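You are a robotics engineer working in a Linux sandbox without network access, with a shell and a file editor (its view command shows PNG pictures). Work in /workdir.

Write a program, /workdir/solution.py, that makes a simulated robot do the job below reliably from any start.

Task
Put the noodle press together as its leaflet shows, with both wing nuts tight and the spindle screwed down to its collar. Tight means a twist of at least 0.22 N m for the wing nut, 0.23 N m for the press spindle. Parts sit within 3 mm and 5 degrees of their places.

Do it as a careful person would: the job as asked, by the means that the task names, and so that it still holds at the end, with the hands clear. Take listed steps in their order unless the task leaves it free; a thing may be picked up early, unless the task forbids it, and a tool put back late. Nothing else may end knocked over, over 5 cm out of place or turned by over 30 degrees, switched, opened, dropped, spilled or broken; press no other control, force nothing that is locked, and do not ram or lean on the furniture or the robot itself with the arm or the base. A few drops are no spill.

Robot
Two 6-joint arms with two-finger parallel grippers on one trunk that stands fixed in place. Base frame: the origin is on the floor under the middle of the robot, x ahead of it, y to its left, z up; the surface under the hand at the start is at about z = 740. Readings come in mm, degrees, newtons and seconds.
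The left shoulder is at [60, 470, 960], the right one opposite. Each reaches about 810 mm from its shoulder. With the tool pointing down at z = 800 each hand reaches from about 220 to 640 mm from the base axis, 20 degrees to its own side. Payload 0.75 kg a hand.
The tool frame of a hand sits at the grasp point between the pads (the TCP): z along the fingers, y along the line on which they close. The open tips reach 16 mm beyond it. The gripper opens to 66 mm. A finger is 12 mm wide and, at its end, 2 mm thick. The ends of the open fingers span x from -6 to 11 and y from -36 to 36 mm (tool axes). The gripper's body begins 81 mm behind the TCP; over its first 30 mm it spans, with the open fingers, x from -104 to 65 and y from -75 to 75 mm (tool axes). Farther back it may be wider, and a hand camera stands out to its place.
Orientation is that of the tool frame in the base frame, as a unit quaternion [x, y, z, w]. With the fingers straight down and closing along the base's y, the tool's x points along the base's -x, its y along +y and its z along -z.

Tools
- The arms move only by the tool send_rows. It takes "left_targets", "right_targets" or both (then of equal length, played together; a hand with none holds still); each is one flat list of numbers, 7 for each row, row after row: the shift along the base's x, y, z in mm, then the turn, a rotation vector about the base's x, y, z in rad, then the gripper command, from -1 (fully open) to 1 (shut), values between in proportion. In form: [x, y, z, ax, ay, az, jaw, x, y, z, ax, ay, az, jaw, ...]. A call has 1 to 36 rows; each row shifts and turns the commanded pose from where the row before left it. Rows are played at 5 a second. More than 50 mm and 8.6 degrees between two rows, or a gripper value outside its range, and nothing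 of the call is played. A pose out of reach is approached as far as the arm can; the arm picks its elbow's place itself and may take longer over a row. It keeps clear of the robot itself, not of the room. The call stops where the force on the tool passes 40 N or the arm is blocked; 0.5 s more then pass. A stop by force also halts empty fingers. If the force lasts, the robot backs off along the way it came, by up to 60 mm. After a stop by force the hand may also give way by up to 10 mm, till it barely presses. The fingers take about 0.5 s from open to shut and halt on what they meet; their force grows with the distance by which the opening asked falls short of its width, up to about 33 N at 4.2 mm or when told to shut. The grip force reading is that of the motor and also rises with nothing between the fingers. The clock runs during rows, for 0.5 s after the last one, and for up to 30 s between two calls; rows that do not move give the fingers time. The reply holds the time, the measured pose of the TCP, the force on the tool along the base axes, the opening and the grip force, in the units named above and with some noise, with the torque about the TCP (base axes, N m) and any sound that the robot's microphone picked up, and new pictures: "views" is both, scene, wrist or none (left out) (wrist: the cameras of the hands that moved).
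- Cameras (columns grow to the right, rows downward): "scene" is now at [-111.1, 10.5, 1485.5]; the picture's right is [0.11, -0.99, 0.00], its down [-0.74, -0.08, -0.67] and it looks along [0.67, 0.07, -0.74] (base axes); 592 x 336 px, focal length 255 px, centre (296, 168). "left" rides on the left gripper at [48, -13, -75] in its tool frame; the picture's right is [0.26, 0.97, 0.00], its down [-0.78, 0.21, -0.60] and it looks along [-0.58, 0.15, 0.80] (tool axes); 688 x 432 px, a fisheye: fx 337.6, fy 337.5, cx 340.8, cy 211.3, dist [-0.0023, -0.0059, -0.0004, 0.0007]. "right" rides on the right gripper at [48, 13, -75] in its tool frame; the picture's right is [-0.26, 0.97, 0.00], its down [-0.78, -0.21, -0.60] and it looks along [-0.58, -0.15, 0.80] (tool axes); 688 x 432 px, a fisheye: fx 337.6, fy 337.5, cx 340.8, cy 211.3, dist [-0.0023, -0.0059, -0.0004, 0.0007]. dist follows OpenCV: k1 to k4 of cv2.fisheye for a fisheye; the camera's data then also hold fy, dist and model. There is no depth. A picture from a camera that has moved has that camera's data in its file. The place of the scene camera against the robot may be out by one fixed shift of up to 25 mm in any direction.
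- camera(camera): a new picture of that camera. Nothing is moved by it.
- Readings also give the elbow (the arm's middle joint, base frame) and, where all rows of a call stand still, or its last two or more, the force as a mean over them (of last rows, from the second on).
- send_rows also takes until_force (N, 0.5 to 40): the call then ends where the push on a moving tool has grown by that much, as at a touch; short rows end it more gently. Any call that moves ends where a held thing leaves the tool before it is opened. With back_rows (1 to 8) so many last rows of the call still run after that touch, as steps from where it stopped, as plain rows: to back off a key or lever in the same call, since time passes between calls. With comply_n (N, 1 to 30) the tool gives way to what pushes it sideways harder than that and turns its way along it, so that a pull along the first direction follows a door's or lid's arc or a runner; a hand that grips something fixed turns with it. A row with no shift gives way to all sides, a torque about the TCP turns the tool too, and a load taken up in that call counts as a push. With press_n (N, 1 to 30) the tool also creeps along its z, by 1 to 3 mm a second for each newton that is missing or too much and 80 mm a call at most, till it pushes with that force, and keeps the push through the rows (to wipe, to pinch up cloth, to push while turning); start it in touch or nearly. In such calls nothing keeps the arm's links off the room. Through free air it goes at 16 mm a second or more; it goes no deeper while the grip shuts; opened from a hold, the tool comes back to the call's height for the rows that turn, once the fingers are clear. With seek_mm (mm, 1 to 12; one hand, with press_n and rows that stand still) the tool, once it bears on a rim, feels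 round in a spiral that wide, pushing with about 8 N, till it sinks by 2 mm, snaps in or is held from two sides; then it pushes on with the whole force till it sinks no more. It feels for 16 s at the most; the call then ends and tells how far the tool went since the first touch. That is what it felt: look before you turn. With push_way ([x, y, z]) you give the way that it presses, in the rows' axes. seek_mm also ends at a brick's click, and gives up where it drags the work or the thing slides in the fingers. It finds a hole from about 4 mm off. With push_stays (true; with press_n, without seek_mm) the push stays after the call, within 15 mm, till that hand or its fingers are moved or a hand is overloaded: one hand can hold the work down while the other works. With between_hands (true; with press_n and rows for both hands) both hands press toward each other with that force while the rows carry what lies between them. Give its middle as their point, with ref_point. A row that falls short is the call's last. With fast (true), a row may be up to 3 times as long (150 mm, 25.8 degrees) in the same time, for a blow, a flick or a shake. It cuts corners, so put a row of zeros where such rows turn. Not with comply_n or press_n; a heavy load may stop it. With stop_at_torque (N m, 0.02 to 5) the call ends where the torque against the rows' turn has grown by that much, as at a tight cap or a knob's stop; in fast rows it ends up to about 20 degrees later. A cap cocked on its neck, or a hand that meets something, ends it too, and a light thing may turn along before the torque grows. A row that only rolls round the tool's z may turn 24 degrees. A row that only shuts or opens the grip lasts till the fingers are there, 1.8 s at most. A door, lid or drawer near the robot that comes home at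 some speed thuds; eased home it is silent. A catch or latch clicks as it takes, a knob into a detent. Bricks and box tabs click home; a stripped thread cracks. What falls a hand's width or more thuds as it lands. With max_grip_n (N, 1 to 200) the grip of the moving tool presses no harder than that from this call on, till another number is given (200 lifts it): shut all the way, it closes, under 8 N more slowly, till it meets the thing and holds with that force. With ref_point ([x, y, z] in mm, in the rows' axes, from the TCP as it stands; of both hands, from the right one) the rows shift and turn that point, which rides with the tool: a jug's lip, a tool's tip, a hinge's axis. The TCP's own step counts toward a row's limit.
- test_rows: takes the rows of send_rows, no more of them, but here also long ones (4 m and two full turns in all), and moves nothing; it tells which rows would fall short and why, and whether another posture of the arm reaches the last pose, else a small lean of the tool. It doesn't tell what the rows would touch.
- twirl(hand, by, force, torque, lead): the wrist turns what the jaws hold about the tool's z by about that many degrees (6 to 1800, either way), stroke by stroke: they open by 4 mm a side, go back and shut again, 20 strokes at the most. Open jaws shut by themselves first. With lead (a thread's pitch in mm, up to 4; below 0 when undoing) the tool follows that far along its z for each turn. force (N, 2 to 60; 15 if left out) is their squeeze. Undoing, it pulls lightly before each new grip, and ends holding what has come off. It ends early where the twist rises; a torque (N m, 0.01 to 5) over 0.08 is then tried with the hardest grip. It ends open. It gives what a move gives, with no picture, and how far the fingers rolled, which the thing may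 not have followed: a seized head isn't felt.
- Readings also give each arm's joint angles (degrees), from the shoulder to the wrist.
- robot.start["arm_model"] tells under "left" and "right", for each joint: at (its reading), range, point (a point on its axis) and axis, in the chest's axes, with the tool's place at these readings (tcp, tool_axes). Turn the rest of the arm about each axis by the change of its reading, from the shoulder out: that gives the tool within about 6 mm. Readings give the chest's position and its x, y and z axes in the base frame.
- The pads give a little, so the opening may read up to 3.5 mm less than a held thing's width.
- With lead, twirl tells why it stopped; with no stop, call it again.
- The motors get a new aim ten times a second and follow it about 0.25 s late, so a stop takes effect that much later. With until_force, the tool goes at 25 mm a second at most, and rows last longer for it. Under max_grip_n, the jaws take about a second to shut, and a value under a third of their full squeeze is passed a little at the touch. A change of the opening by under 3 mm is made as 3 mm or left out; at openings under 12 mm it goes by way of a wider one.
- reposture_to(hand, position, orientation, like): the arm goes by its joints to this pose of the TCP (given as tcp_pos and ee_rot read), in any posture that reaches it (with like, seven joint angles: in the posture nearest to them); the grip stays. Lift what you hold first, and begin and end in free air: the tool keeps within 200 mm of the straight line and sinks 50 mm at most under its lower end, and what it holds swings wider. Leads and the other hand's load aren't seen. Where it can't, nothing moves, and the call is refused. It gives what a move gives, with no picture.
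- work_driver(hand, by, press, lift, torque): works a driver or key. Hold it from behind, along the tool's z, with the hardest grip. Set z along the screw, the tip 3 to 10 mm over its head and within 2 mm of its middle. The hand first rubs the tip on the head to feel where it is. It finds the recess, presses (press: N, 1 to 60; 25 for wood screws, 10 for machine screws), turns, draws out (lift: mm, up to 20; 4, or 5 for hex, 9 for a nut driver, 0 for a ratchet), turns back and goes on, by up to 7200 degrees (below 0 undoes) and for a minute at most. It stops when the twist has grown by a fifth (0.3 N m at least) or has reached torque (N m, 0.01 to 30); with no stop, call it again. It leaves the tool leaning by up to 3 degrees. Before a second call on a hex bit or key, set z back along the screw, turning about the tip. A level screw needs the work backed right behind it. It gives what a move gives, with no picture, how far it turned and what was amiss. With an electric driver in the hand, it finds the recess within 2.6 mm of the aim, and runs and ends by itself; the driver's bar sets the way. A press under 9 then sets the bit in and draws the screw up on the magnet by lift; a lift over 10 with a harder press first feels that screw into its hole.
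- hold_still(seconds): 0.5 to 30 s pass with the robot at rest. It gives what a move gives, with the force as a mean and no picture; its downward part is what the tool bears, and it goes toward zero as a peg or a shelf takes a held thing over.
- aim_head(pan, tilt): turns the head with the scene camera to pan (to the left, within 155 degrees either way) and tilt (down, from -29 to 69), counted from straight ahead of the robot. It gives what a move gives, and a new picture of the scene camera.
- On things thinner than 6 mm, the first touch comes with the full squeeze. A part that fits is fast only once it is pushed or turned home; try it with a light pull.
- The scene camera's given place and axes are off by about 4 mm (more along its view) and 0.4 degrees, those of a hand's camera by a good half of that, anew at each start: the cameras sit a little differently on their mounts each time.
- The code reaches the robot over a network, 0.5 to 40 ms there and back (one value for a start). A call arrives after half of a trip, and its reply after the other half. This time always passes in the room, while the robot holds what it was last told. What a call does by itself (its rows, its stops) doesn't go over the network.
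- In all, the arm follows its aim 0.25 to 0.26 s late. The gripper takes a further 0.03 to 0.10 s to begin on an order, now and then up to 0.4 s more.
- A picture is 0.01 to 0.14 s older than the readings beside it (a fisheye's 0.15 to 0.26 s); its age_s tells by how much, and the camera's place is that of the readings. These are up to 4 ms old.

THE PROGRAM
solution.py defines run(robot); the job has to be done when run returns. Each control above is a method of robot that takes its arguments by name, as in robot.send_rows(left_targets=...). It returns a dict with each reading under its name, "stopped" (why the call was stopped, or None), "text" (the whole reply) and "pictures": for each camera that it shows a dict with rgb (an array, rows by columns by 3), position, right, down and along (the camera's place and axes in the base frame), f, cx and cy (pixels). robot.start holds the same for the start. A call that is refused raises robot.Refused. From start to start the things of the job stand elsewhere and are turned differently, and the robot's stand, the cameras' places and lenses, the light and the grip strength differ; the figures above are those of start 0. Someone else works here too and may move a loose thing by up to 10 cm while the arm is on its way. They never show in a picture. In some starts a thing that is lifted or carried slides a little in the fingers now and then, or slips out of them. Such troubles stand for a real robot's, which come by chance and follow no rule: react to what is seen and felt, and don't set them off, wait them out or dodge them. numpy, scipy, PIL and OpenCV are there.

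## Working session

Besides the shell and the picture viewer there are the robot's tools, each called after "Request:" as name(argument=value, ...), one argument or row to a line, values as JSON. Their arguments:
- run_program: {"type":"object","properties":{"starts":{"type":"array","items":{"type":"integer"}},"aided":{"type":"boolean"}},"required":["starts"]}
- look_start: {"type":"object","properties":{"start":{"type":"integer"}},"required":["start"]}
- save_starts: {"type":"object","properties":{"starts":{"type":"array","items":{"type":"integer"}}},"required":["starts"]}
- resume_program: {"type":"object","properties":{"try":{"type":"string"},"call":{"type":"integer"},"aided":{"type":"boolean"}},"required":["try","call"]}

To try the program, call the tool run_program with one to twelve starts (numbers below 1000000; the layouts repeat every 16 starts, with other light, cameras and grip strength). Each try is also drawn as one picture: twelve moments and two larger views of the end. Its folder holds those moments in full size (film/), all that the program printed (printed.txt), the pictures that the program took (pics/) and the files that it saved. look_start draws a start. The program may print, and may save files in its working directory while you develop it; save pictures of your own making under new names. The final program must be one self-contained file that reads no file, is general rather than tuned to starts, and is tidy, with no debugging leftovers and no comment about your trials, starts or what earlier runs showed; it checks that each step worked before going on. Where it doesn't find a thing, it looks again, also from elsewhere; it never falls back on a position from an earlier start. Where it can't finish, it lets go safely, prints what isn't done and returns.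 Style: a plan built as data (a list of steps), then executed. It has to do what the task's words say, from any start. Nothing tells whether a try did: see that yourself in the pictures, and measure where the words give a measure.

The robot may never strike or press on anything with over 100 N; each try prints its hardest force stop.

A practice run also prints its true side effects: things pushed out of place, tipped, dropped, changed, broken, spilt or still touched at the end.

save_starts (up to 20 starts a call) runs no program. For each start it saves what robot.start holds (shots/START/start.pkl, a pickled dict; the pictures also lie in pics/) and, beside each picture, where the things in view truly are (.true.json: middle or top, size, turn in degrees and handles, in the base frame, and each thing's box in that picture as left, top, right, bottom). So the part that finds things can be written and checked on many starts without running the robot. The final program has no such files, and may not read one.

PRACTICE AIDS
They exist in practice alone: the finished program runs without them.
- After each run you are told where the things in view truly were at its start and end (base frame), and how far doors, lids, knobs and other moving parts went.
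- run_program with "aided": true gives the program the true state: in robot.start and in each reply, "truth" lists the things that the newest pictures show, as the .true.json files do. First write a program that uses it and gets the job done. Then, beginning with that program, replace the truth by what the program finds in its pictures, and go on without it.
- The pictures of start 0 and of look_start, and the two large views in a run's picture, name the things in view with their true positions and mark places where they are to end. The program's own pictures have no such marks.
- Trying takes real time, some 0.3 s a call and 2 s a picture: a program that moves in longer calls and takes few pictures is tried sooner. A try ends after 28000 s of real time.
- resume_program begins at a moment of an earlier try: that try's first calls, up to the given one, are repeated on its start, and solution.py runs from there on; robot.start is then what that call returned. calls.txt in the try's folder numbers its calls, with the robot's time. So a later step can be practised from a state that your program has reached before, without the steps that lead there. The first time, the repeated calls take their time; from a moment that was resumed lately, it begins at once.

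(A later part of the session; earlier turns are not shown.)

View /workdir/pics/m0.png

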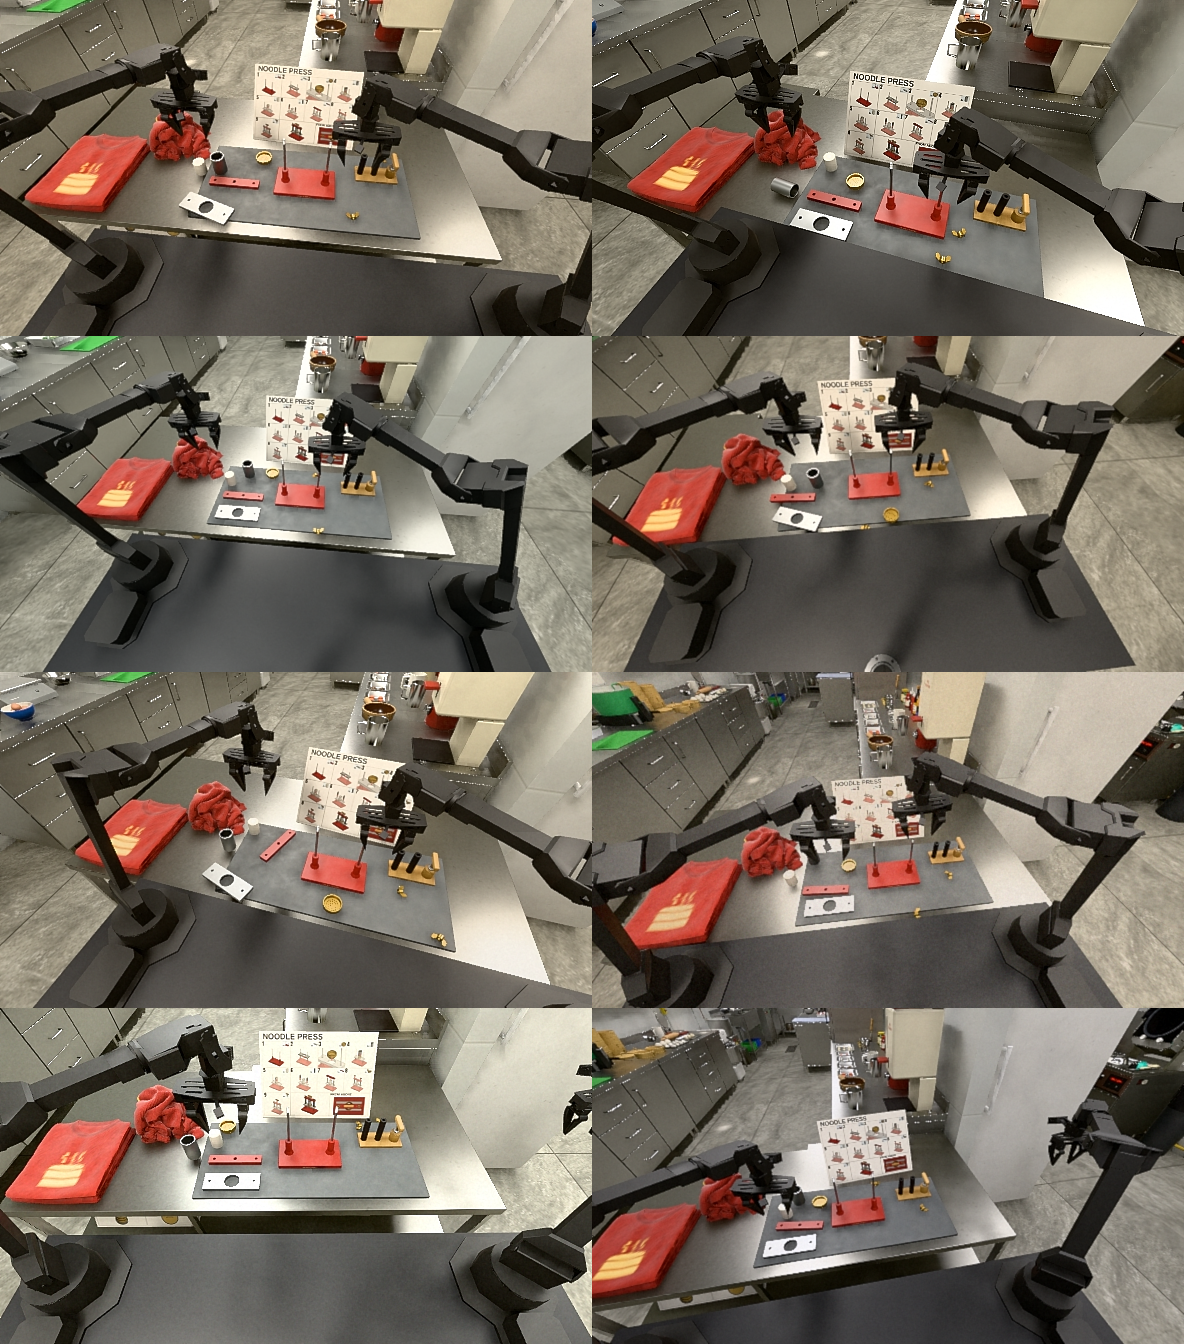

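View /workdir/pics/m1.png

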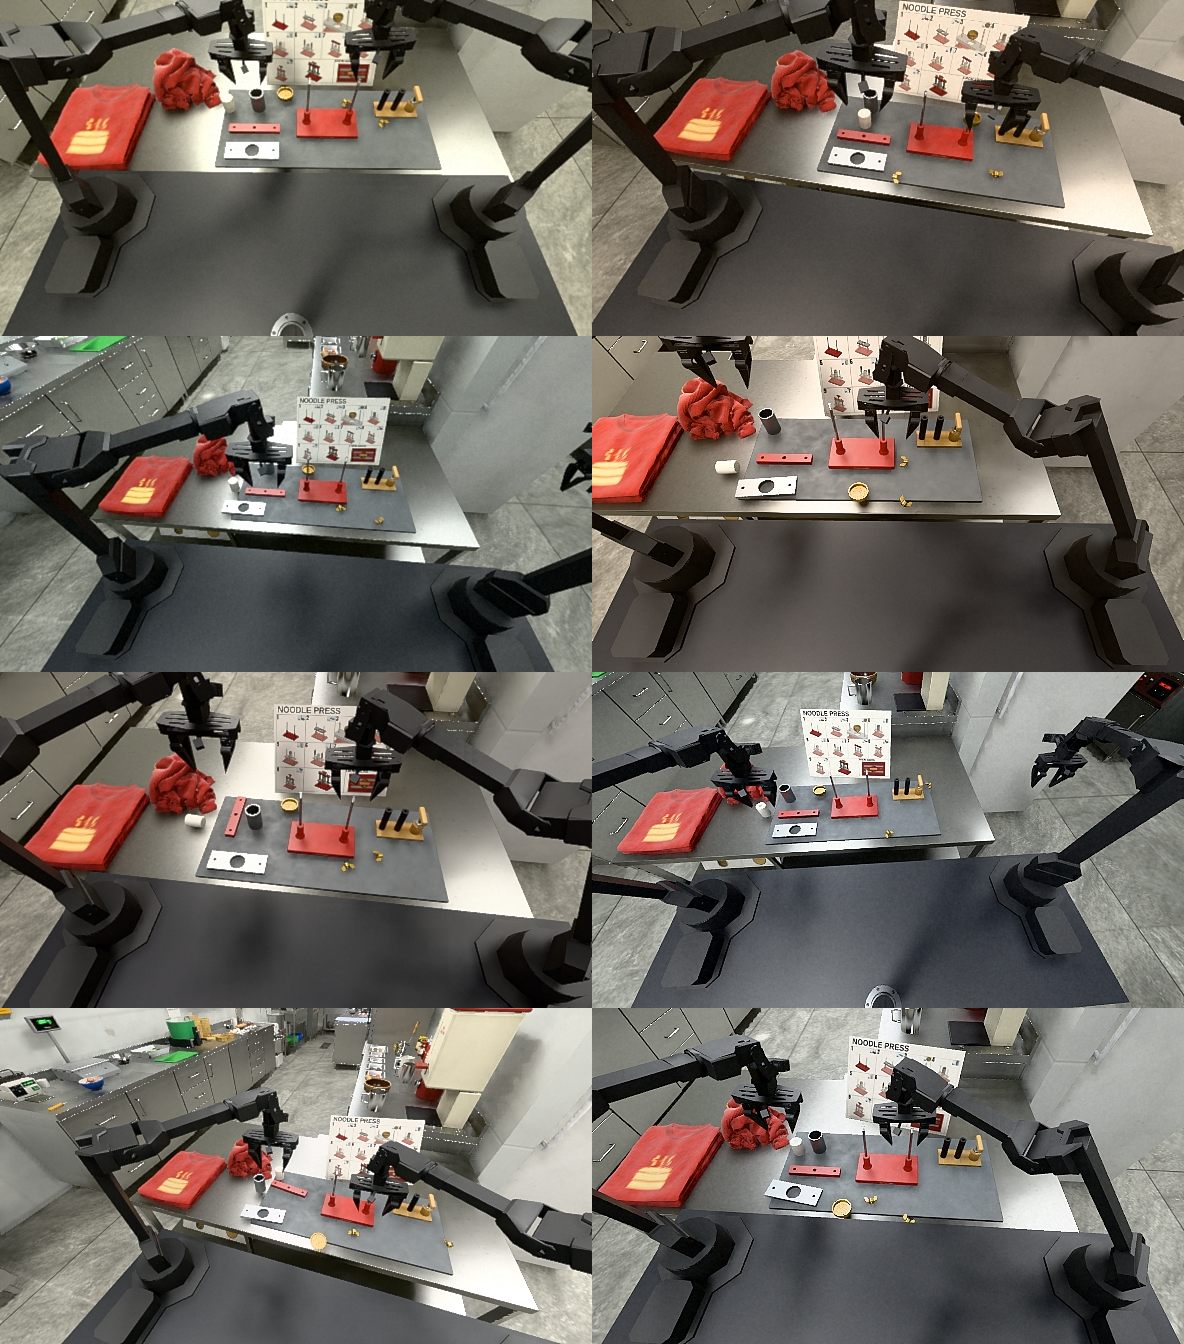

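```bash
cd /workdir; cat > solution.py <<'E'
import numpy as np, pickle
from scipy.spatial.transform import Rotation as Rot
def run(robot):
    last=robot.start
    log=[]
    def pose(h): return np.array(last[h+'_tcp_pos']),Rot.from_quat(last[h+'_ee_rot'])
    def go(h,p,R,views='wrist',jaw=-1):
        nonlocal last
        p0,R0=pose(h)
        d=np.array(p)-p0; rv=(R*R0.inv()).as_rotvec()
        n=int(max(1,np.ceil(np.linalg.norm(d)/35),np.ceil(np.linalg.norm(rv)/0.12)))
        rows=[*(d/n),*(rv/n),jaw]*n+[0,0,0,0,0,0,jaw]*2
        last=robot.send_rows(**{h+'_targets':[float(x) for x in rows]},views=views)
        p1,R1=pose(h)
        print(h,np.round(p),'err',np.round(p1-p,1),np.round(np.degrees((R1*R.inv()).as_rotvec()),1),last['stopped'])
        log.append(last)
    down=Rot.from_quat([0,1,0,0])
    def ori(yaw,pitch): return Rot.from_euler('z',yaw,degrees=True)*Rot.from_euler('y',-pitch,degrees=True)*down
    go('left',[350,300,1030],down)
    print(last['text'])
    print(last.keys())
    go('right',[420,-150,1060],ori(0,20))
    go('right',[590,-130,1020],ori(10,25))
    go('right',[640,-180,980],ori(10,25))
    go('right',[640,-100,980],ori(10,25))
    go('right',[640,-20,980],ori(10,25))
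    go('right',[630,-20,910],ori(10,25))
    go('right',[630,-100,910],ori(10,25))
    go('right',[630,-190,910],ori(10,25))
    go('right',[560,-190,1060],ori(0,0))
    go('right',[400,-330,1060],ori(0,0))
    go('right',[420,-350,890],ori(0,0))
    go('right',[370,-310,820],ori(0,0))
    go('right',[350,-310,900],ori(0,20))
    go('left',[400,150,900],ori(0,0))
    go('left',[440,200,870],ori(0,0))
    go('left',[280,150,850],ori(0,0))
    go('left',[280,150,1020],ori(0,0))
    go('left',[340,-60,1020],ori(-20,0))
    last=robot.aim_head(pan=-5,tilt=40)
    pickle.dump(log,open('log.pkl','wb'))
E
```

```text
(no output)
```

Request:
run_program(
  starts=[8],
  aided=true,
)

```text
start 8: the program ran to its end; ended at 33 s after 20 calls; force stops 0; side effects: none; picture: runs/003_start8/film.png
truly, at the start (base frame, mm): cradle plate middle [292.0, 140.0, 759.0], turned -90.0 degrees; noodle die middle [537.0, 38.0, 764.0], turned -10.0 degrees; press barrel middle [484.0, 134.0, 789.0], turned 24.0 degrees; piston middle [477.0, 240.0, 781.0], turned -105.0 degrees; spacer sleeve middle [477.0, -307.0, 807.0], turned -90.0 degrees; spacer sleeve middle [477.0, -357.0, 807.0], turned -90.0 degrees; cross bar middle [382.0, 140.0, 760.0], turned -90.0 degrees; wing nut middle [412.0, -310.0, 761.0], turned -55.0 degrees; wing nut middle [504.0, -188.0, 761.0], turned -52.0 degrees; press spindle middle [477.0, -415.0, 803.0], turned 0.0 degrees; press base middle [407.0, -110.0, 857.0], turned -90.0 degrees; noodle press board middle [407.0, -110.0, 746.0], turned -90.0 degrees; drying stand middle [477.0, -365.0, 775.0], turned -90.0 degrees; noodle press leaflet middle [707.0, -94.0, 873.0], turned -90.0 degrees; staff t-shirt middle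 [574.0, 422.0, 784.0], its own corners (two of the hem, then the upper outer ends) [[480.0, 414.0, 744.0], [584.0, 441.0, 742.0], [493.0, 293.0, 752.0], [504.0, 482.0, 741.0]], the middle of its top edge [685.0, 390.0, 745.0], 12% lying open
truly, at the end (base frame, mm): cradle plate middle [292.0, 140.0, 759.0], turned -90.0 degrees; noodle die middle [537.0, 38.0, 764.0], turned -10.0 degrees; press barrel middle [484.0, 134.0, 789.0], turned 24.0 degrees; piston middle [477.0, 240.0, 781.0], turned -105.0 degrees; spacer sleeve middle [477.0, -307.0, 807.0], turned -90.0 degrees; spacer sleeve middle [477.0, -357.0, 807.0], turned -90.0 degrees; cross bar middle [382.0, 140.0, 760.0], turned -90.0 degrees; wing nut middle [412.0, -310.0, 761.0], turned -55.0 degrees; wing nut middle [504.0, -188.0, 761.0], turned -52.0 degrees; press spindle middle [477.0, -415.0, 803.0], turned 0.0 degrees; drying stand middle [477.0, -365.0, 775.0], turned -90.0 degrees; press base middle [407.0, -110.0, 857.0], turned -90.0 degrees; noodle press board middle [407.0, -110.0, 746.0], turned -90.0 degrees; noodle press leaflet middle [707.0, -94.0, 873.0], turned -90.0 degrees
3, 0.001]
left_contact_force: [4.6, -3.4, 1.7]
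left_mean force: [4.1, -3.16, 1.25]
left_wrist_torque: [0.04, -0.08, 0.1]
left_gripper_width: 66.0
left_grasp_force: 0.0
left_joint angles: [30.6, -3.8, 0.0, 99.8, 0.3, 83.8, 30.8]
left_elbow: [94.0, 450.0, 1262.9]
right_tcp_pos: [371.5, -189.1, 1010.8]
right_ee_rot: [-0.003, 1.0, -0.008, -0.009]
right_contact_force: [0.7, 0.8, -0.1]
right_mean force: [0.82, 0.87, 0.54]
right_wrist_torque: [-0.06, 0.03, 0.02]
right_gripper_width: 66.0
right_grasp_force: 0.1
right_joint angles: [42.0, 13.0, 0.0, 82.4, 0.0, 85.9, 41.7]
right_elbow: [153.0, -386.1, 1239.0]
left joints allow a turn about the tool's z of: [200.0, -140.0]
chest position: [-0.1, 0.0, 959.9]
chest axes: [[1.0, 0.0, 0.0], [0.0, 1.0, 0.0], [0.0, 0.0, 1.0]]
head pan, tilt: [0.9, 62.7]
dict_keys(['stopped', 'text', 'clock', 'left_tcp_pos', 'left_ee_rot', 'left_contact_force', 'left_mean force', 'left_wrist_torque', 'left_gripper_width', 'left_grasp_force', 'left_joint angles', 'left_elbow', 'right_tcp_pos', 'right_ee_rot', 'right_contact_force', 'right_mean force', 'right_wrist_torque', 'right_gripper_width', 'right_grasp_force', 'right_joint angles', 'right_elbow', "left joints allow a turn about the tool's z of", 'chest position', 'chest axes', 'head pan, tilt', 'truth', 'pictures'])
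right [ 420 -150 1060] err [-0.8 -1.5 -2.7] [-0.1  0.4  0.5] None
right [ 590 -130 1020] err [ 0.2  3.  -4. ] [ 0.3  0.5 -0.2] None
right [ 640 -180  980] err [  2.3  -3.1 -10.7] [-0.1  0.5 -0.1] None
right [ 640 -100  980] err [  0.6 -74.5   2. ] [ 0.4 -0.2 -0.2] None
right [640 -20 980] err [   0.  -153.2    2.1] [ 0.3 -0.3  0. ] None
right [630 -20 910] err [   8.4 -147.3   68.8] [ 0.2 -0.3  0.3] None
right [ 630 -100  910] err [ -0.2 -29.4  32.1] [ 0.3 -0.5  0.6] None
right [ 630 -190  910] err [ -1.4  -1.8 -15. ] [-0.4  1.  -1.3] None
right [ 560 -190 1060] err [ 36.1  -3.5 -73.4] [  0.7 -12.5   4.7] None
right [ 400 -330 1060] err [3.7 7.  6.2] [ 0.2 -0.6 -0.1] None
right [ 420 -350  890] err [-3.5 -0.8  9. ] [ 0.5 -1.1  0.1] None
right [ 370 -310  820] err [-1.  -2.6 -2. ] [0.  0.2 0.1] None
right [ 350 -310  900] err [ 0.4 -1.5 -3.2] [-0.3  0.9 -0.1] None
left [400 150 900] err [-4.   6.  -1.3] [ 0.3  0.3 -0.5] None
left [440 200 870] err [ 2.1 -2.2  3.6] [-0.2 -0.6  0.3] None
left [280 150 850] err [ 0.1  3.1 -5.9] [ 0.3  0.2 -0.3] None
left [ 280  150 1020] err [ 3.4 -1.3 -2.8] [0.7 0.3 0.5] None
left [ 340  -60 1020] err [-14.3  51.5   4.4] [-0.6 -0.   5.7] None
```

```bash
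cd /workdir; ls -R runs/003_start8; cat runs/003_start8/calls.txt | cut -c1-250; cat > mont.py <<'E'
import sys,cv2,numpy as np
# mont.py out cols scale [r] files...
out,cols,sc=sys.argv[1],int(sys.argv[2]),float(sys.argv[3]); fs=sys.argv[4:]
rot=fs[0]=='r'
if rot: fs=fs[1:]
ims=[]
for f in fs:
    a=cv2.imread(f)
    if rot and 'scene' not in f: a=a[::-1,::-1].copy()
    a=cv2.resize(a,(int(688*sc),int(432*sc)),interpolation=cv2.INTER_AREA if sc<1 else cv2.INTER_CUBIC)
    cv2.putText(a,f.split('/')[-1][:-4],(3,14),0,0.5,(0,255,0),1)
    ims.append(a)
while len(ims)%cols: ims.append(0*ims[0])
cv2.imwrite(out,np.vstack([np.hstack(ims[i:i+cols]) for i in range(0,len(ims),cols)]))
E
python3 - <<'E'
import pickle
L=pickle.load(open('/workdir/runs/003_start8/log.pkl','rb'))
print(L[4]['text'][:600]); print(L[4]['text'][-600:])
print(L[4]['truth'])
E
```

```text
runs/003_start8:
calls.txt
film
film.png
log.pkl
pics
printed.txt
solution.py

runs/003_start8/film:
00_0s.png
01_6s.png
02_6s.png
03_12s.png
04_19s.png
05_19s.png
06_24s.png
07_24s.png
08_30s.png
09_33s.png
10_33s.png
11_33s.png

runs/003_start8/pics:
000_left.json
000_left.png
000_right.json
000_right.png
000_scene.json
000_scene.png
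001_left.json
001_left.png
002_right.json
002_right.png
003_right.json
003_right.png
005_right.json
005_right.png
006_right.json
006_right.png
007_right.json
007_right.png
008_right.json
008_right.png
009_right.json
009_right.png
010_right.json
010_right.png
012_right.json
012_right.png
013_right.json
013_right.png
014_right.json
014_right.png
016_right.json
016_right.png
017_right.json
017_right.png
018_left.json
018_left.png
020_left.json
020_left.png
021_left.json
021_left.png
022_left.json
022_left.png
024_left.json
024_left.png
025_scene.json
025_scene.png
1 2.2 s send_rows
2 3.9 s send_rows
3 6.1 s send_rows
4 7.7 s send_rows
5 8.5 s send_rows
6 9.3 s send_rows
7 10.0 s send_rows
8 11.0 s send_rows
9 12.5 s send_rows
10 13.9 s send_rows
11 16.7 s send_rows
12 18.9 s send_rows
13 20.4 s send_rows
14 22.0 s send_rows
15 24.1 s send_rows
16 25.5 s send_rows
17 27.4 s send_rows
18 29.6 s send_rows
19 31.4 s send_rows
20 32.7 s aim_head
clock: 8.5
left_tcp_pos: [350.9, 296.6, 1032.2]
left_ee_rot: [-0.003, 1.0, -0.003, 0.001]
left_contact_force: [4.5, -2.4, 1.2]
left_wrist_torque: [0.01, -0.06, 0.07]
left_gripper_width: 66.0
left_grasp_force: 0.1
left_joint angles: [30.6, -3.8, 0.0, 99.8, 0.3, 83.8, 30.8]
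left_elbow: [94.0, 450.0, 1262.9]
right_tcp_pos: [640.6, -174.5, 982.0]
right_ee_rot: [-0.083, 0.972, 0.022, 0.218]
right_contact_force: [-6.9, -4.4, -0.3]
right_wrist_torque: [0.08, -0.02, 0.02]
right_gripper_width: 66.0
right_grasp_force: 0.1
right_joint angles: [29.4, 56.8, 0.0, 16.1, -7.9, 83.1, 18.8]
right_elbow: [307.0,
 982.0]
right_ee_rot: [-0.083, 0.972, 0.022, 0.218]
right_contact_force: [-6.9, -4.4, -0.3]
right_wrist_torque: [0.08, -0.02, 0.02]
right_gripper_width: 66.0
right_grasp_force: 0.1
right_joint angles: [29.4, 56.8, 0.0, 16.1, -7.9, 83.1, 18.8]
right_elbow: [307.0, -331.1, 1074.9]
right hand out of reach, approached as far as the arm can: row 1 (row 1: the arm is stretched; short by 19.0 mm and 0.0 degrees)
right joints allow a turn about the tool's z of: [150.0, -190.0]
chest position: [-0.1, 0.0, 959.9]
chest axes: [[1.0, 0.0, 0.0], [0.0, 1.0, 0.0], [0.0, 0.0, 1.0]]
head pan, tilt: [0.9, 62.7]
[{'name': 'cradle plate', 'centre': [292.0, 140.0, 759.0], 'size': [176.0, 62.0, 14.0], 'yaw': -90.0, 'tilt': 0, 'foot_top_z': [752.0, 766.0]}, {'name': 'noodle die', 'centre': [537.0, 38.0, 764.0], 'size': [58.0, 58.0, 24.0], 'yaw': -10.0, 'tilt': 0, 'foot_top_z': [752.0, 776.0]}, {'name': 'press barrel', 'centre': [484.0, 134.0, 789.0], 'size': [49.0, 49.0, 75.0], 'yaw': 24.0, 'tilt': 0, 'foot_top_z': [752.0, 827.0]}, {'name': 'piston', 'centre': [477.0, 240.0, 781.0], 'size': [41.0, 41.0, 58.0], 'yaw': -105.0, 'tilt': 0, 'foot_top_z': [752.0, 810.0]}, {'name': 'spacer sleeve', 'centre': [477.0, -307.0, 807.0], 'size': [21.0, 22.0, 90.0], 'yaw': -90.0, 'tilt': 0, 'foot_top_z': [762.0, 852.0]}, {'name': 'spacer sleeve', 'centre': [477.0, -357.0, 807.0], 'size': [21.0, 22.0, 90.0], 'yaw': -90.0, 'tilt': 0, 'foot_top_z': [762.0, 852.0]}, {'name': 'cross bar', 'centre':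 [382.0, 140.0, 760.0], 'size': [176.0, 32.0, 16.0], 'yaw': -90.0, 'tilt': 0, 'foot_top_z': [752.0, 768.0]}, {'name': 'wing nut', 'centre': [412.0, -310.0, 761.0], 'size': [40.0, 18.0, 22.0], 'yaw': -55.0, 'tilt': 90, 'foot_top_z': [752.0, 770.0]}, {'name': 'wing nut', 'centre': [504.0, -188.0, 761.0], 'size': [40.0, 18.0, 22.0], 'yaw': -52.0, 'tilt': 90, 'foot_top_z': [752.0, 770.0]}, {'name': 'press spindle', 'centre': [477.0, -415.0, 803.0], 'size': [68.0, 22.0, 82.0], 'yaw': 0.0, 'tilt': 0, 'foot_top_z': [762.0, 844.0]}, {'name': 'noodle press leaflet', 'centre': [707.0, -94.0, 873.0], 'size': [420.0, 193.0, 265.0], 'yaw': -90.0, 'tilt': 0, 'foot_top_z': [740.0, 1005.0]}, {'name': 'press base', 'centre': [407.0, -110.0, 857.0], 'size': [210.0, 120.0, 210.0], 'yaw': -90.0, 'tilt': 0, 'foot_top_z': [752.0, 962.0]}, {'name': 'drying stand', 'centre': [477.0, -365.0, 775.0], 'size': [150.0, 70.0, 46.0], 'yaw': -90.0, 'tilt': 0, 'foot_top_z': [752.0, 798.0]}, {'name': 'noodle press board', 'centre': [407.0, -110.0, 746.0], 'size': [740.0, 340.0, 12.0], 'yaw': -90.0, 'tilt': 0, 'foot_top_z': [740.0, 752.0]}, {'name': 'staff t-shirt', 'centre': [574.0, 422.0, 784.0], 'corners': [[658.0, 321.0, 742.0], [638.0, 498.0, 801.0], [483.0, 494.0, 743.0], [510.0, 275.0, 747.0]], 'top_z': 884.0, 'own_corners': [[480.0, 414.0, 744.0], [584.0, 441.0, 742.0], [493.0, 293.0, 752.0], [504.0, 482.0, 741.0]], 'lies_open': 0.12, 'neck': [685.0, 390.0, 745.0]}]
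```

```bash
cd /workdir; P=runs/003_start8/pics; python3 mont.py pics/a.png 2 1 r $P/002_right.png $P/003_right.png $P/005_right.png $P/008_right.png $P/009_right.png $P/010_right.png;  python3 mont.py pics/b.png 2 1 r $P/014_right.png $P/016_right.png $P/017_right.png $P/018_left.png $P/020_left.png $P/021_left.png
```

```text
(no output)
```

View /workdir/pics/a.png

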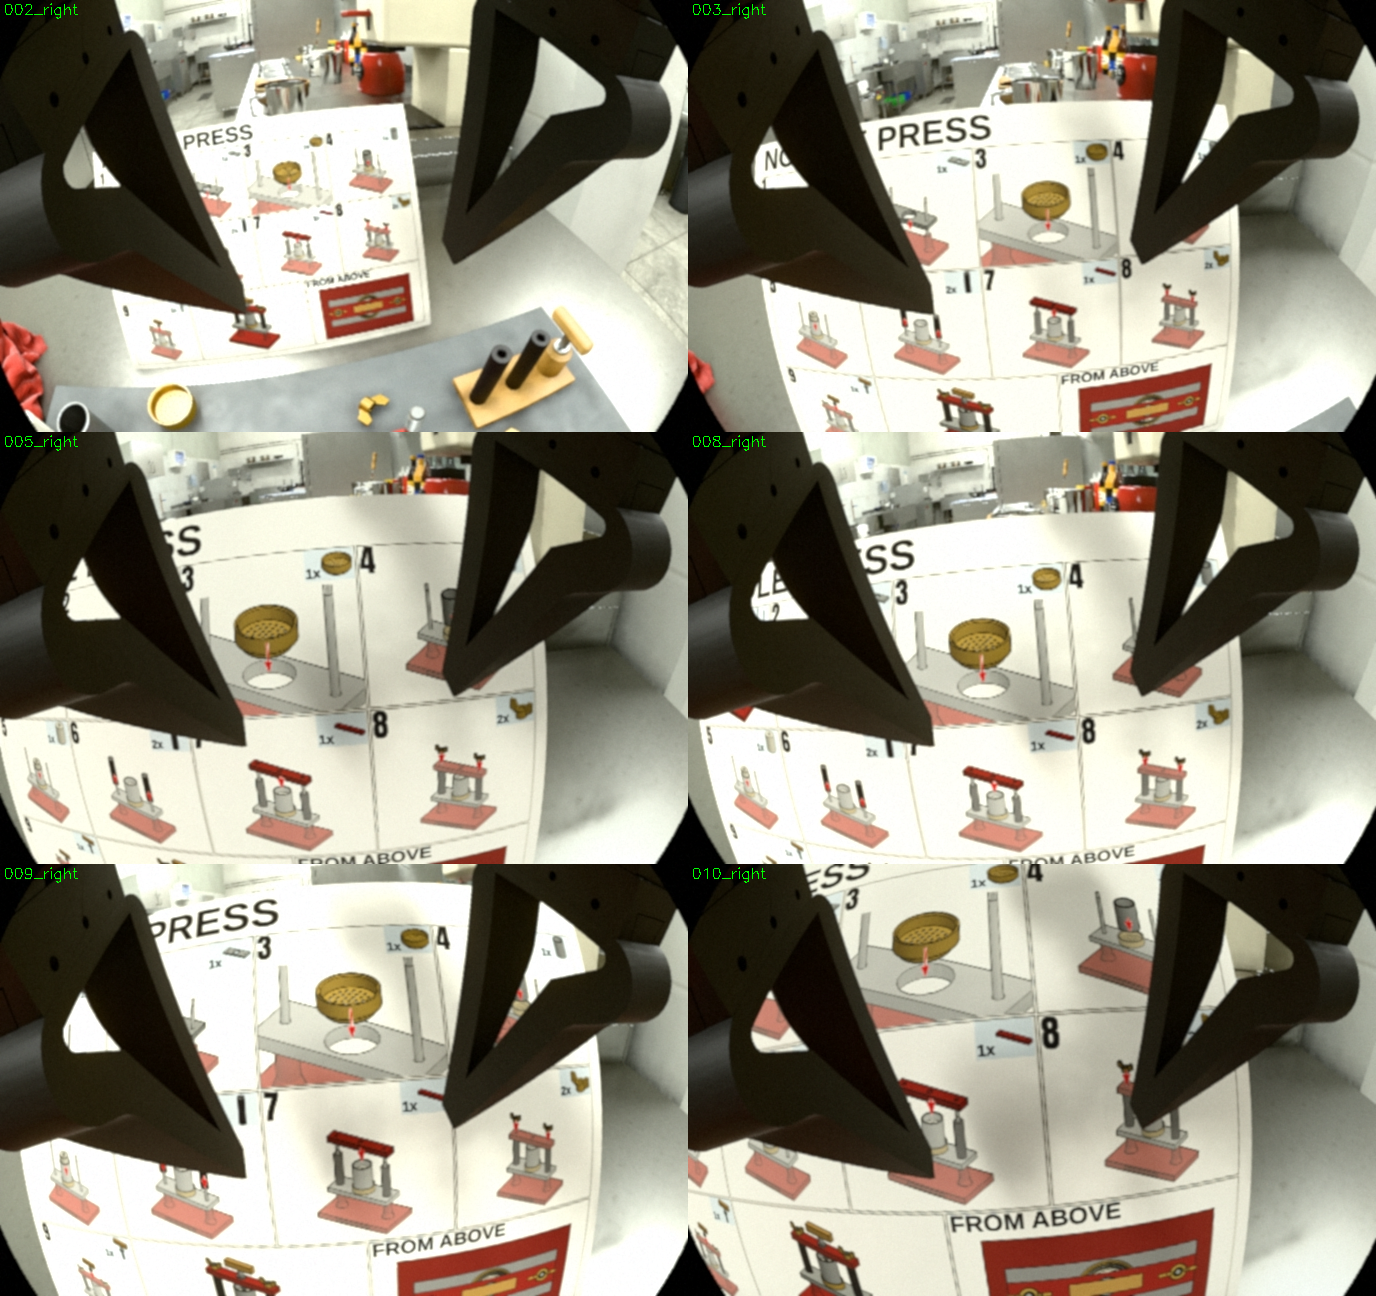

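View /workdir/pics/b.png

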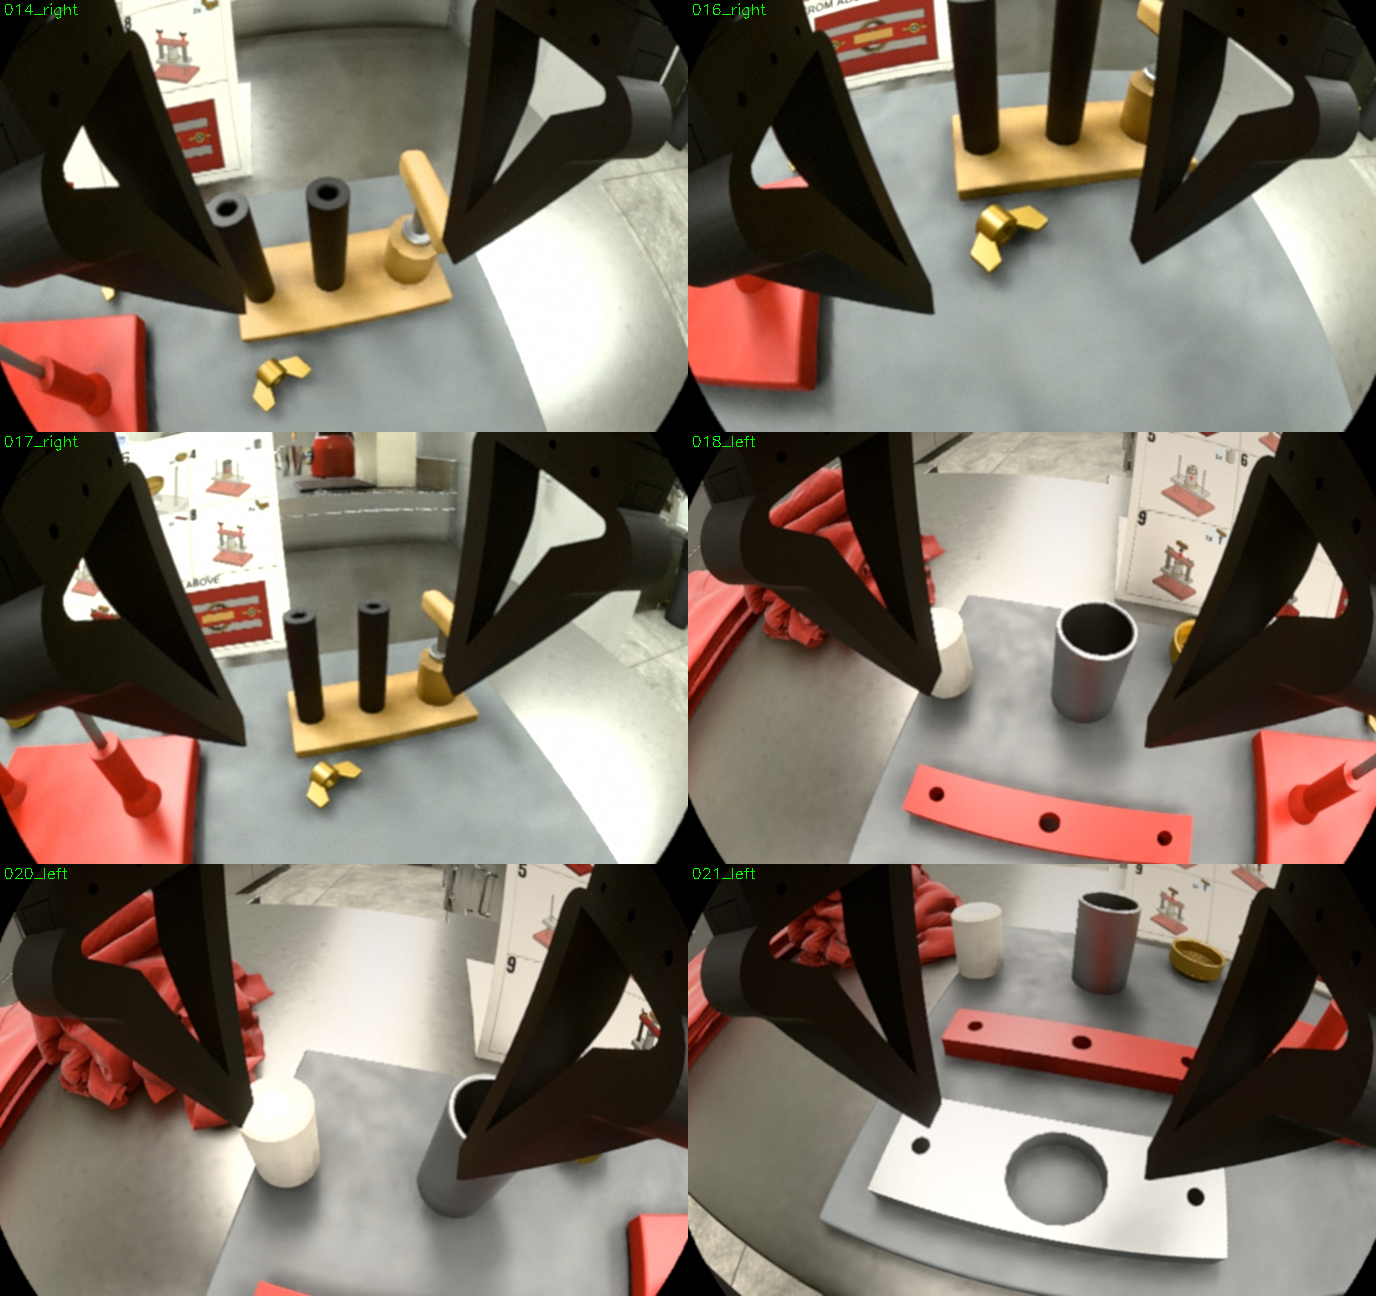

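View /workdir/runs/003_start8/film.png

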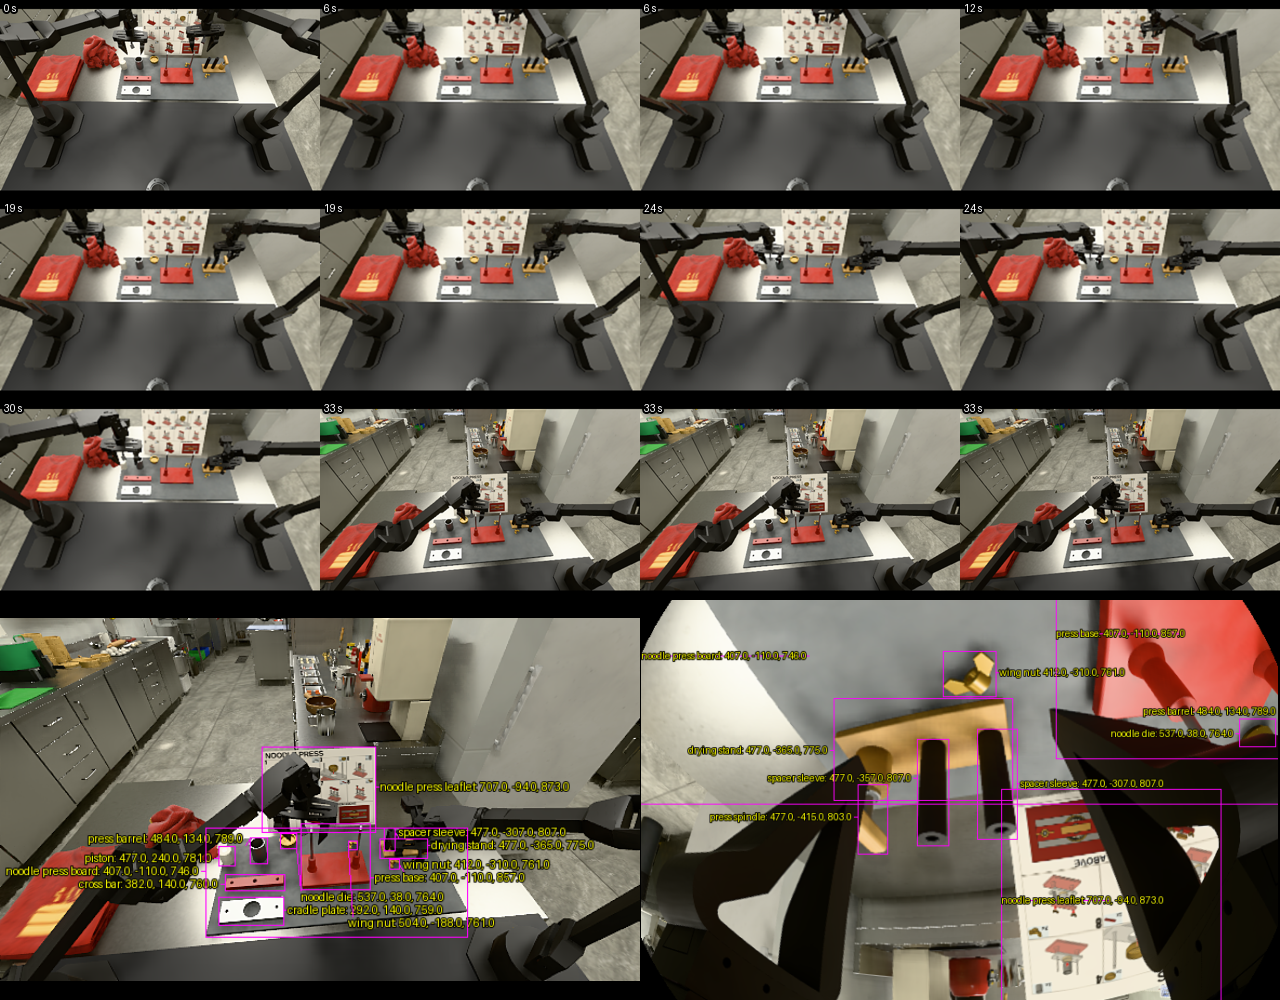

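```bash
cd /workdir; python3 -c "import torch" ; python3 -c "import numba"; python3 -c "import matplotlib"; python3 -c "import sklearn"; which gcc g++ cc; python3 --version; cat > kin0.py <<'E'
import numpy as np, pickle
from scipy.spatial.transform import Rotation as Rot
def rotv(v): return Rot.from_rotvec(v).as_matrix()
def fk_model(m,q):
    R=np.eye(3); t=np.zeros(3)
    for a,p,q0,qq in zip(m['axis'],m['point'],m['at'],q):
        r=rotv(np.array(a)*np.radians(qq-q0)); p=np.array(p)
        t=t+R@(p-r@p); R=R@r
    return R@np.array(m['tcp'])+t+[0,0,960], R@np.array(m['tool_axes']).T
if __name__=='__main__':
    np.set_printoptions(precision=3,suppress=True)
    for s in (0,6,8):
        st=pickle.load(open(f'shots/{s}/start.pkl','rb'))
        for h in ('left','right'):
            m=st['arm_model'][h]
            p,R=fk_model(m,[0]*7); print(s,h,p,R.ravel())
            # zero-pose points and axes
            Rr=np.eye(3); t=np.zeros(3)
            for a,pp,q0 in zip(m['axis'],m['point'],m['at']):
                if s==8: print('   ',Rr@np.array(pp)+t,Rr@np.array(a))
                r=rotv(np.array(a)*np.radians(-q0)); pp=np.array(pp)
                t=t+Rr@(pp-r@pp); Rr=Rr@r
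    st=pickle.load(open(f'shots/8/start.pkl','rb'))
    for r in pickle.load(open('runs/003_start8/log.pkl','rb'))[:12]:
        p,R=fk_model(st['arm_model']['right'],r['right_joint angles'])
        print(p-r['right_tcp_pos'],np.degrees((Rot.from_matrix(R)*Rot.from_quat(r['right_ee_rot']).inv()).as_rotvec()),r['right_joint angles'])
    print(r['right_tcp_pos'],r['right_ee_rot'],r['pictures']['right']['position'])
E
python3 kin0.py
```

```text
Python 3.13.15
0 left [ 119.663  469.961 1759.76 ] [ 1.     0.001 -0.001 -0.001  1.    -0.     0.001 -0.     1.   ]
0 right [ 119.56  -470.057 1759.795] [ 1.    -0.001 -0.001  0.001  1.     0.     0.001 -0.     1.   ]
6 left [ 119.485  469.971 1759.617] [ 1.     0.001 -0.001 -0.001  1.     0.     0.001 -0.     1.   ]
6 right [ 119.41  -469.967 1759.735] [ 1.    -0.001 -0.001  0.001  1.     0.     0.001 -0.     1.   ]
8 left [ 119.55   469.994 1759.777] [ 1.     0.001 -0.001 -0.001  1.    -0.     0.001 -0.     1.   ]
    [ 60.  470.  -48.1] [ 0.  0. -1.]
    [ 60. 470.   0.] [0. 1. 0.]
    [ 60. 470.   0.] [0. 0. 0.]
    [119.54  470.005 300.016] [0. 1. 0.]
    [119.563 469.978 500.066] [-0.  0. -1.]
    [119.583 470.036 600.02 ] [ 0.  1. -0.]
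    [119.627 470.015 704.751] [ 0. -0. -1.]
8 right [ 119.286 -470.038 1759.734] [ 1.    -0.001 -0.001  0.001  1.    -0.     0.001  0.     1.   ]
    [  60. -470.  -48.] [0. 0. 1.]
    [  60. -470.    0.] [-0.  1.  0.]
    [  60. -470.    0.] [0. 0. 0.]
    [ 119.51  -470.008  299.977] [-0.  1. -0.]
    [ 119.494 -470.027  499.988] [-0. -0.  1.]
    [ 119.387 -469.965  599.98 ] [-0.  1.  0.]
    [ 119.298 -470.004  704.807] [-0. -0.  1.]
[ 0.391 -0.084  0.256] [ 0.049 -0.114 -0.084] [42.0, 13.0, 0.0, 82.4, 0.0, 85.9, 41.7]
[-0.082 -0.387 -0.339] [-0.083  0.054 -0.007] [47.4, 14.4, 0.0, 73.8, -14.5, 78.7, 48.1]
[ 0.058 -0.405  0.804] [ 0.149 -0.119  0.014] [36.1, 50.9, 0.0, 20.6, -10.3, 86.0, 25.0]
[-0.104  0.228  0.88 ] [ 0.008  0.032 -0.075] [28.6, 53.8, 0.0, 24.1, -7.8, 79.0, 18.7]
[0.005 0.382 0.099] [0.001 0.029 0.078] [29.4, 56.8, 0.0, 16.1, -7.9, 83.1, 18.8]
[ 0.109 -0.293  0.545] [ 0.083 -0.002 -0.063] [29.5, 56.8, 0.0, 16.0, -8.0, 83.2, 18.8]
[ 0.099 -0.121  0.304] [ 0.015  0.019 -0.011] [30.1, 58.7, 0.0, 12.9, -8.2, 84.5, 18.9]
[ 0.213 -0.624  0.29 ] [ 0.023 -0.117 -0.088] [33.7, 61.0, 0.0, 15.7, -9.8, 79.6, 22.9]
[ 0.2   -0.382  0.181] [-0.075 -0.012 -0.017] [28.6, 46.9, 0.0, 51.5, -9.5, 59.4, 23.0]
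[-0.224  0.007  0.402] [ 0.052  0.046 -0.003] [28.9, 54.9, 0.0, 16.0, -4.9, 97.6, 23.0]
[-0.193  0.21  -0.253] [-0.033  0.064 -0.027] [23.2, 2.4, 0.0, 86.0, 0.0, 91.1, 23.3]
[-0.028 -0.321 -0.18 ] [-0.033  0.081 -0.006] [18.4, 9.9, 0.0, 109.4, 0.1, 59.6, 18.2]
[416.5, -350.8, 899.0] [-0.001, 1.0, 0.004, 0.01] [ 366.2 -338.7  974.2]Traceback (most recent call last):
  File "<string>", line 1, in <module>
    import torch
ModuleNotFoundError: No module named 'torch'
Traceback (most recent call last):
  File "<string>", line 1, in <module>
    import numba
ModuleNotFoundError: No module named 'numba'
Traceback (most recent call last):
  File "<string>", line 1, in <module>
    import matplotlib
ModuleNotFoundError: No module named 'matplotlib'
Traceback (most recent call last):
  File "<string>", line 1, in <module>
    import sklearn
ModuleNotFoundError: No module named 'sklearn'
which: no gcc in (/usr/local/sbin:/usr/local/bin:/usr/sbin:/usr/bin:/sbin:/bin)
which: no g++ in (/usr/local/sbin:/usr/local/bin:/usr/sbin:/usr/bin:/sbin:/bin)
which: no cc in (/usr/local/sbin:/usr/local/bin:/usr/sbin:/usr/bin:/sbin:/bin)
```

```bash
mkdir -p /workdir/src /workdir/exp; cd /workdir; cat > exp/lib0.py <<'E'
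import numpy as np, pickle, time
from scipy.spatial.transform import Rotation as Rot
np.set_printoptions(precision=1,suppress=True,linewidth=200)
DOWN=Rot.from_quat([0,1,0,0])
def ori(yaw,pitch,roll=0): return Rot.from_euler('z',yaw,degrees=True)*Rot.from_euler('y',-pitch,degrees=True)*DOWN*Rot.from_euler('z',roll,degrees=True)
class B:
    def __init__(s,robot):
        s.r=robot; s.last=robot.start; s.log=[]
        s.cmd={h:s.pose(h) for h in('left','right')}
        s.jaw={'left':-1,'right':-1}
    def pose(s,h): return np.array(s.last[h+'_tcp_pos']),Rot.from_quat(s.last[h+'_ee_rot'])
    def send(s,h,rows,**k):
        s.last=s.r.send_rows(**{h+'_targets':[float(x) for x in rows]},**k)
        if s.last.get('pictures'): s.log.append(s.last)
        return s.last
    def go(s,h,p,R,views='wrist',jaw=None,v=35,**k):
        if jaw is None: jaw=s.jaw[h]
        s.jaw[h]=jaw
        p0,R0=s.cmd[h]
        d=np.array(p)-p0; rv=(R*R0.inv()).as_rotvec()
        n=int(max(1,np.ceil(np.linalg.norm(d)/v),np.ceil(np.linalg.norm(rv)/0.12)))
        s.send(h,[*(d/n),*(rv/n),jaw]*n+[0,0,0,0,0,0,jaw]*2,views=views,**k)
        s.cmd[h]=(np.array(p,float),R)
        p1,R1=s.pose(h)
        short='reach' in s.last['text']
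        print(h,np.round(p),'err',p1-p,np.degrees((R1*R.inv()).as_rotvec()),s.last['stopped'],'F',s.last[h+'_contact_force'],'SHORT' if short else '')
        if short or s.last['stopped']: s.cmd[h]=s.pose(h)
    def save(s): pickle.dump(s.log,open('log.pkl','wb'))
E
cat > exp/e2.py <<'E'
def run(robot):
    b=B(robot); h='left'
    b.go(h,[380,100,1000],ori(-50,30),views='none')
    p0,R0=b.pose(h)
    for ax in (0,1,2):
        out=[]
        for d in [0,0]+[1]*10+[-1]*20+[1]*10:
            v=[0]*6; v[ax]=d
            b.send(h,v+[-1])
            out.append(b.pose(h)[0]-p0)
        print('axis',ax); print(np.array(out).T)
    out=[]
    for d in [0]+[1]*6+[-1]*12+[1]*6:
        b.send(h,[0,0,0,0,0,d*np.radians(0.5),-1])
        p,R=b.pose(h); out.append([*(p-p0),*np.degrees((R*R0.inv()).as_rotvec())])
    print(np.array(out).T)
    for i in range(3):
        b.last=robot.hold_still(seconds=3); print(b.pose(h)[0]-p0,b.last['left_contact_force'])
    # gripper views
    b.go('left',[400,60,1060],ori(-90,60),views='none')
    b.go('right',[400,-190,1080],ori(90,50),jaw=-1)
    b.go('right',[250,-60,1090],ori(45,50),jaw=-1)
    b.go('left',[400,60,1060],ori(-90,60,90),views='none')
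    b.go('right',[400,-190,1080],ori(90,50),jaw=-1)
    b.go('right',[400,-190,1080],ori(90,50),jaw=1)
    b.go('right',[400,-190,1080],ori(90,50),jaw=0)
    b.go('left',[400,60,1060],ori(-90,60,90),views='wrist')
    b.go('left',[400,60,1060],ori(-90,60),views='wrist')
    b.go('left',[350,300,1060],ori(0,0),views='none')
    b.jaw['right']=-1
    for p,o in [([400,-170,1040],(45,0)),([340,-200,1000],(45,10)),([320,-130,990],(10,10)),([320,-110,900],(0,20)),([330,-200,880],(40,25)),([390,-250,920],(80,25)),([450,-270,990],(100,20)),([330,-180,1040],(45,40,170)),([300,-110,1000],(20,45,-160)),([400,-300,1050],(0,0)),([400,-370,900],(0,0)),([420,-430,880],(30,10)),([470,-490,860],(80,20)),([380,-400,830],(0,35)),([385,-310,815],(0,0)),([400,-330,815],(50,0)),([400,-300,830],(-50,0)),([400,-400,1000],(0,0))]:
        b.go('right',p,ori(*o))
    for p,o in [([400,0,1040],(-55,10)),([340,-20,1000],(-45,15)),([320,-70,990],(-10,15)),([320,-50,900],(-10,25)),([350,0,880],(-50,25)),([410,30,920],(-90,25)),([400,30,1000],(-60,45,170)),([450,80,950],(-40,10)),([520,50,870],(-40,20)),([500,40,830],(-10,35))]:
        b.go('left',p,ori(*o))
    b.save()
E
cat exp/lib0.py exp/e2.py > solution.py
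```

```text
(no output)
```

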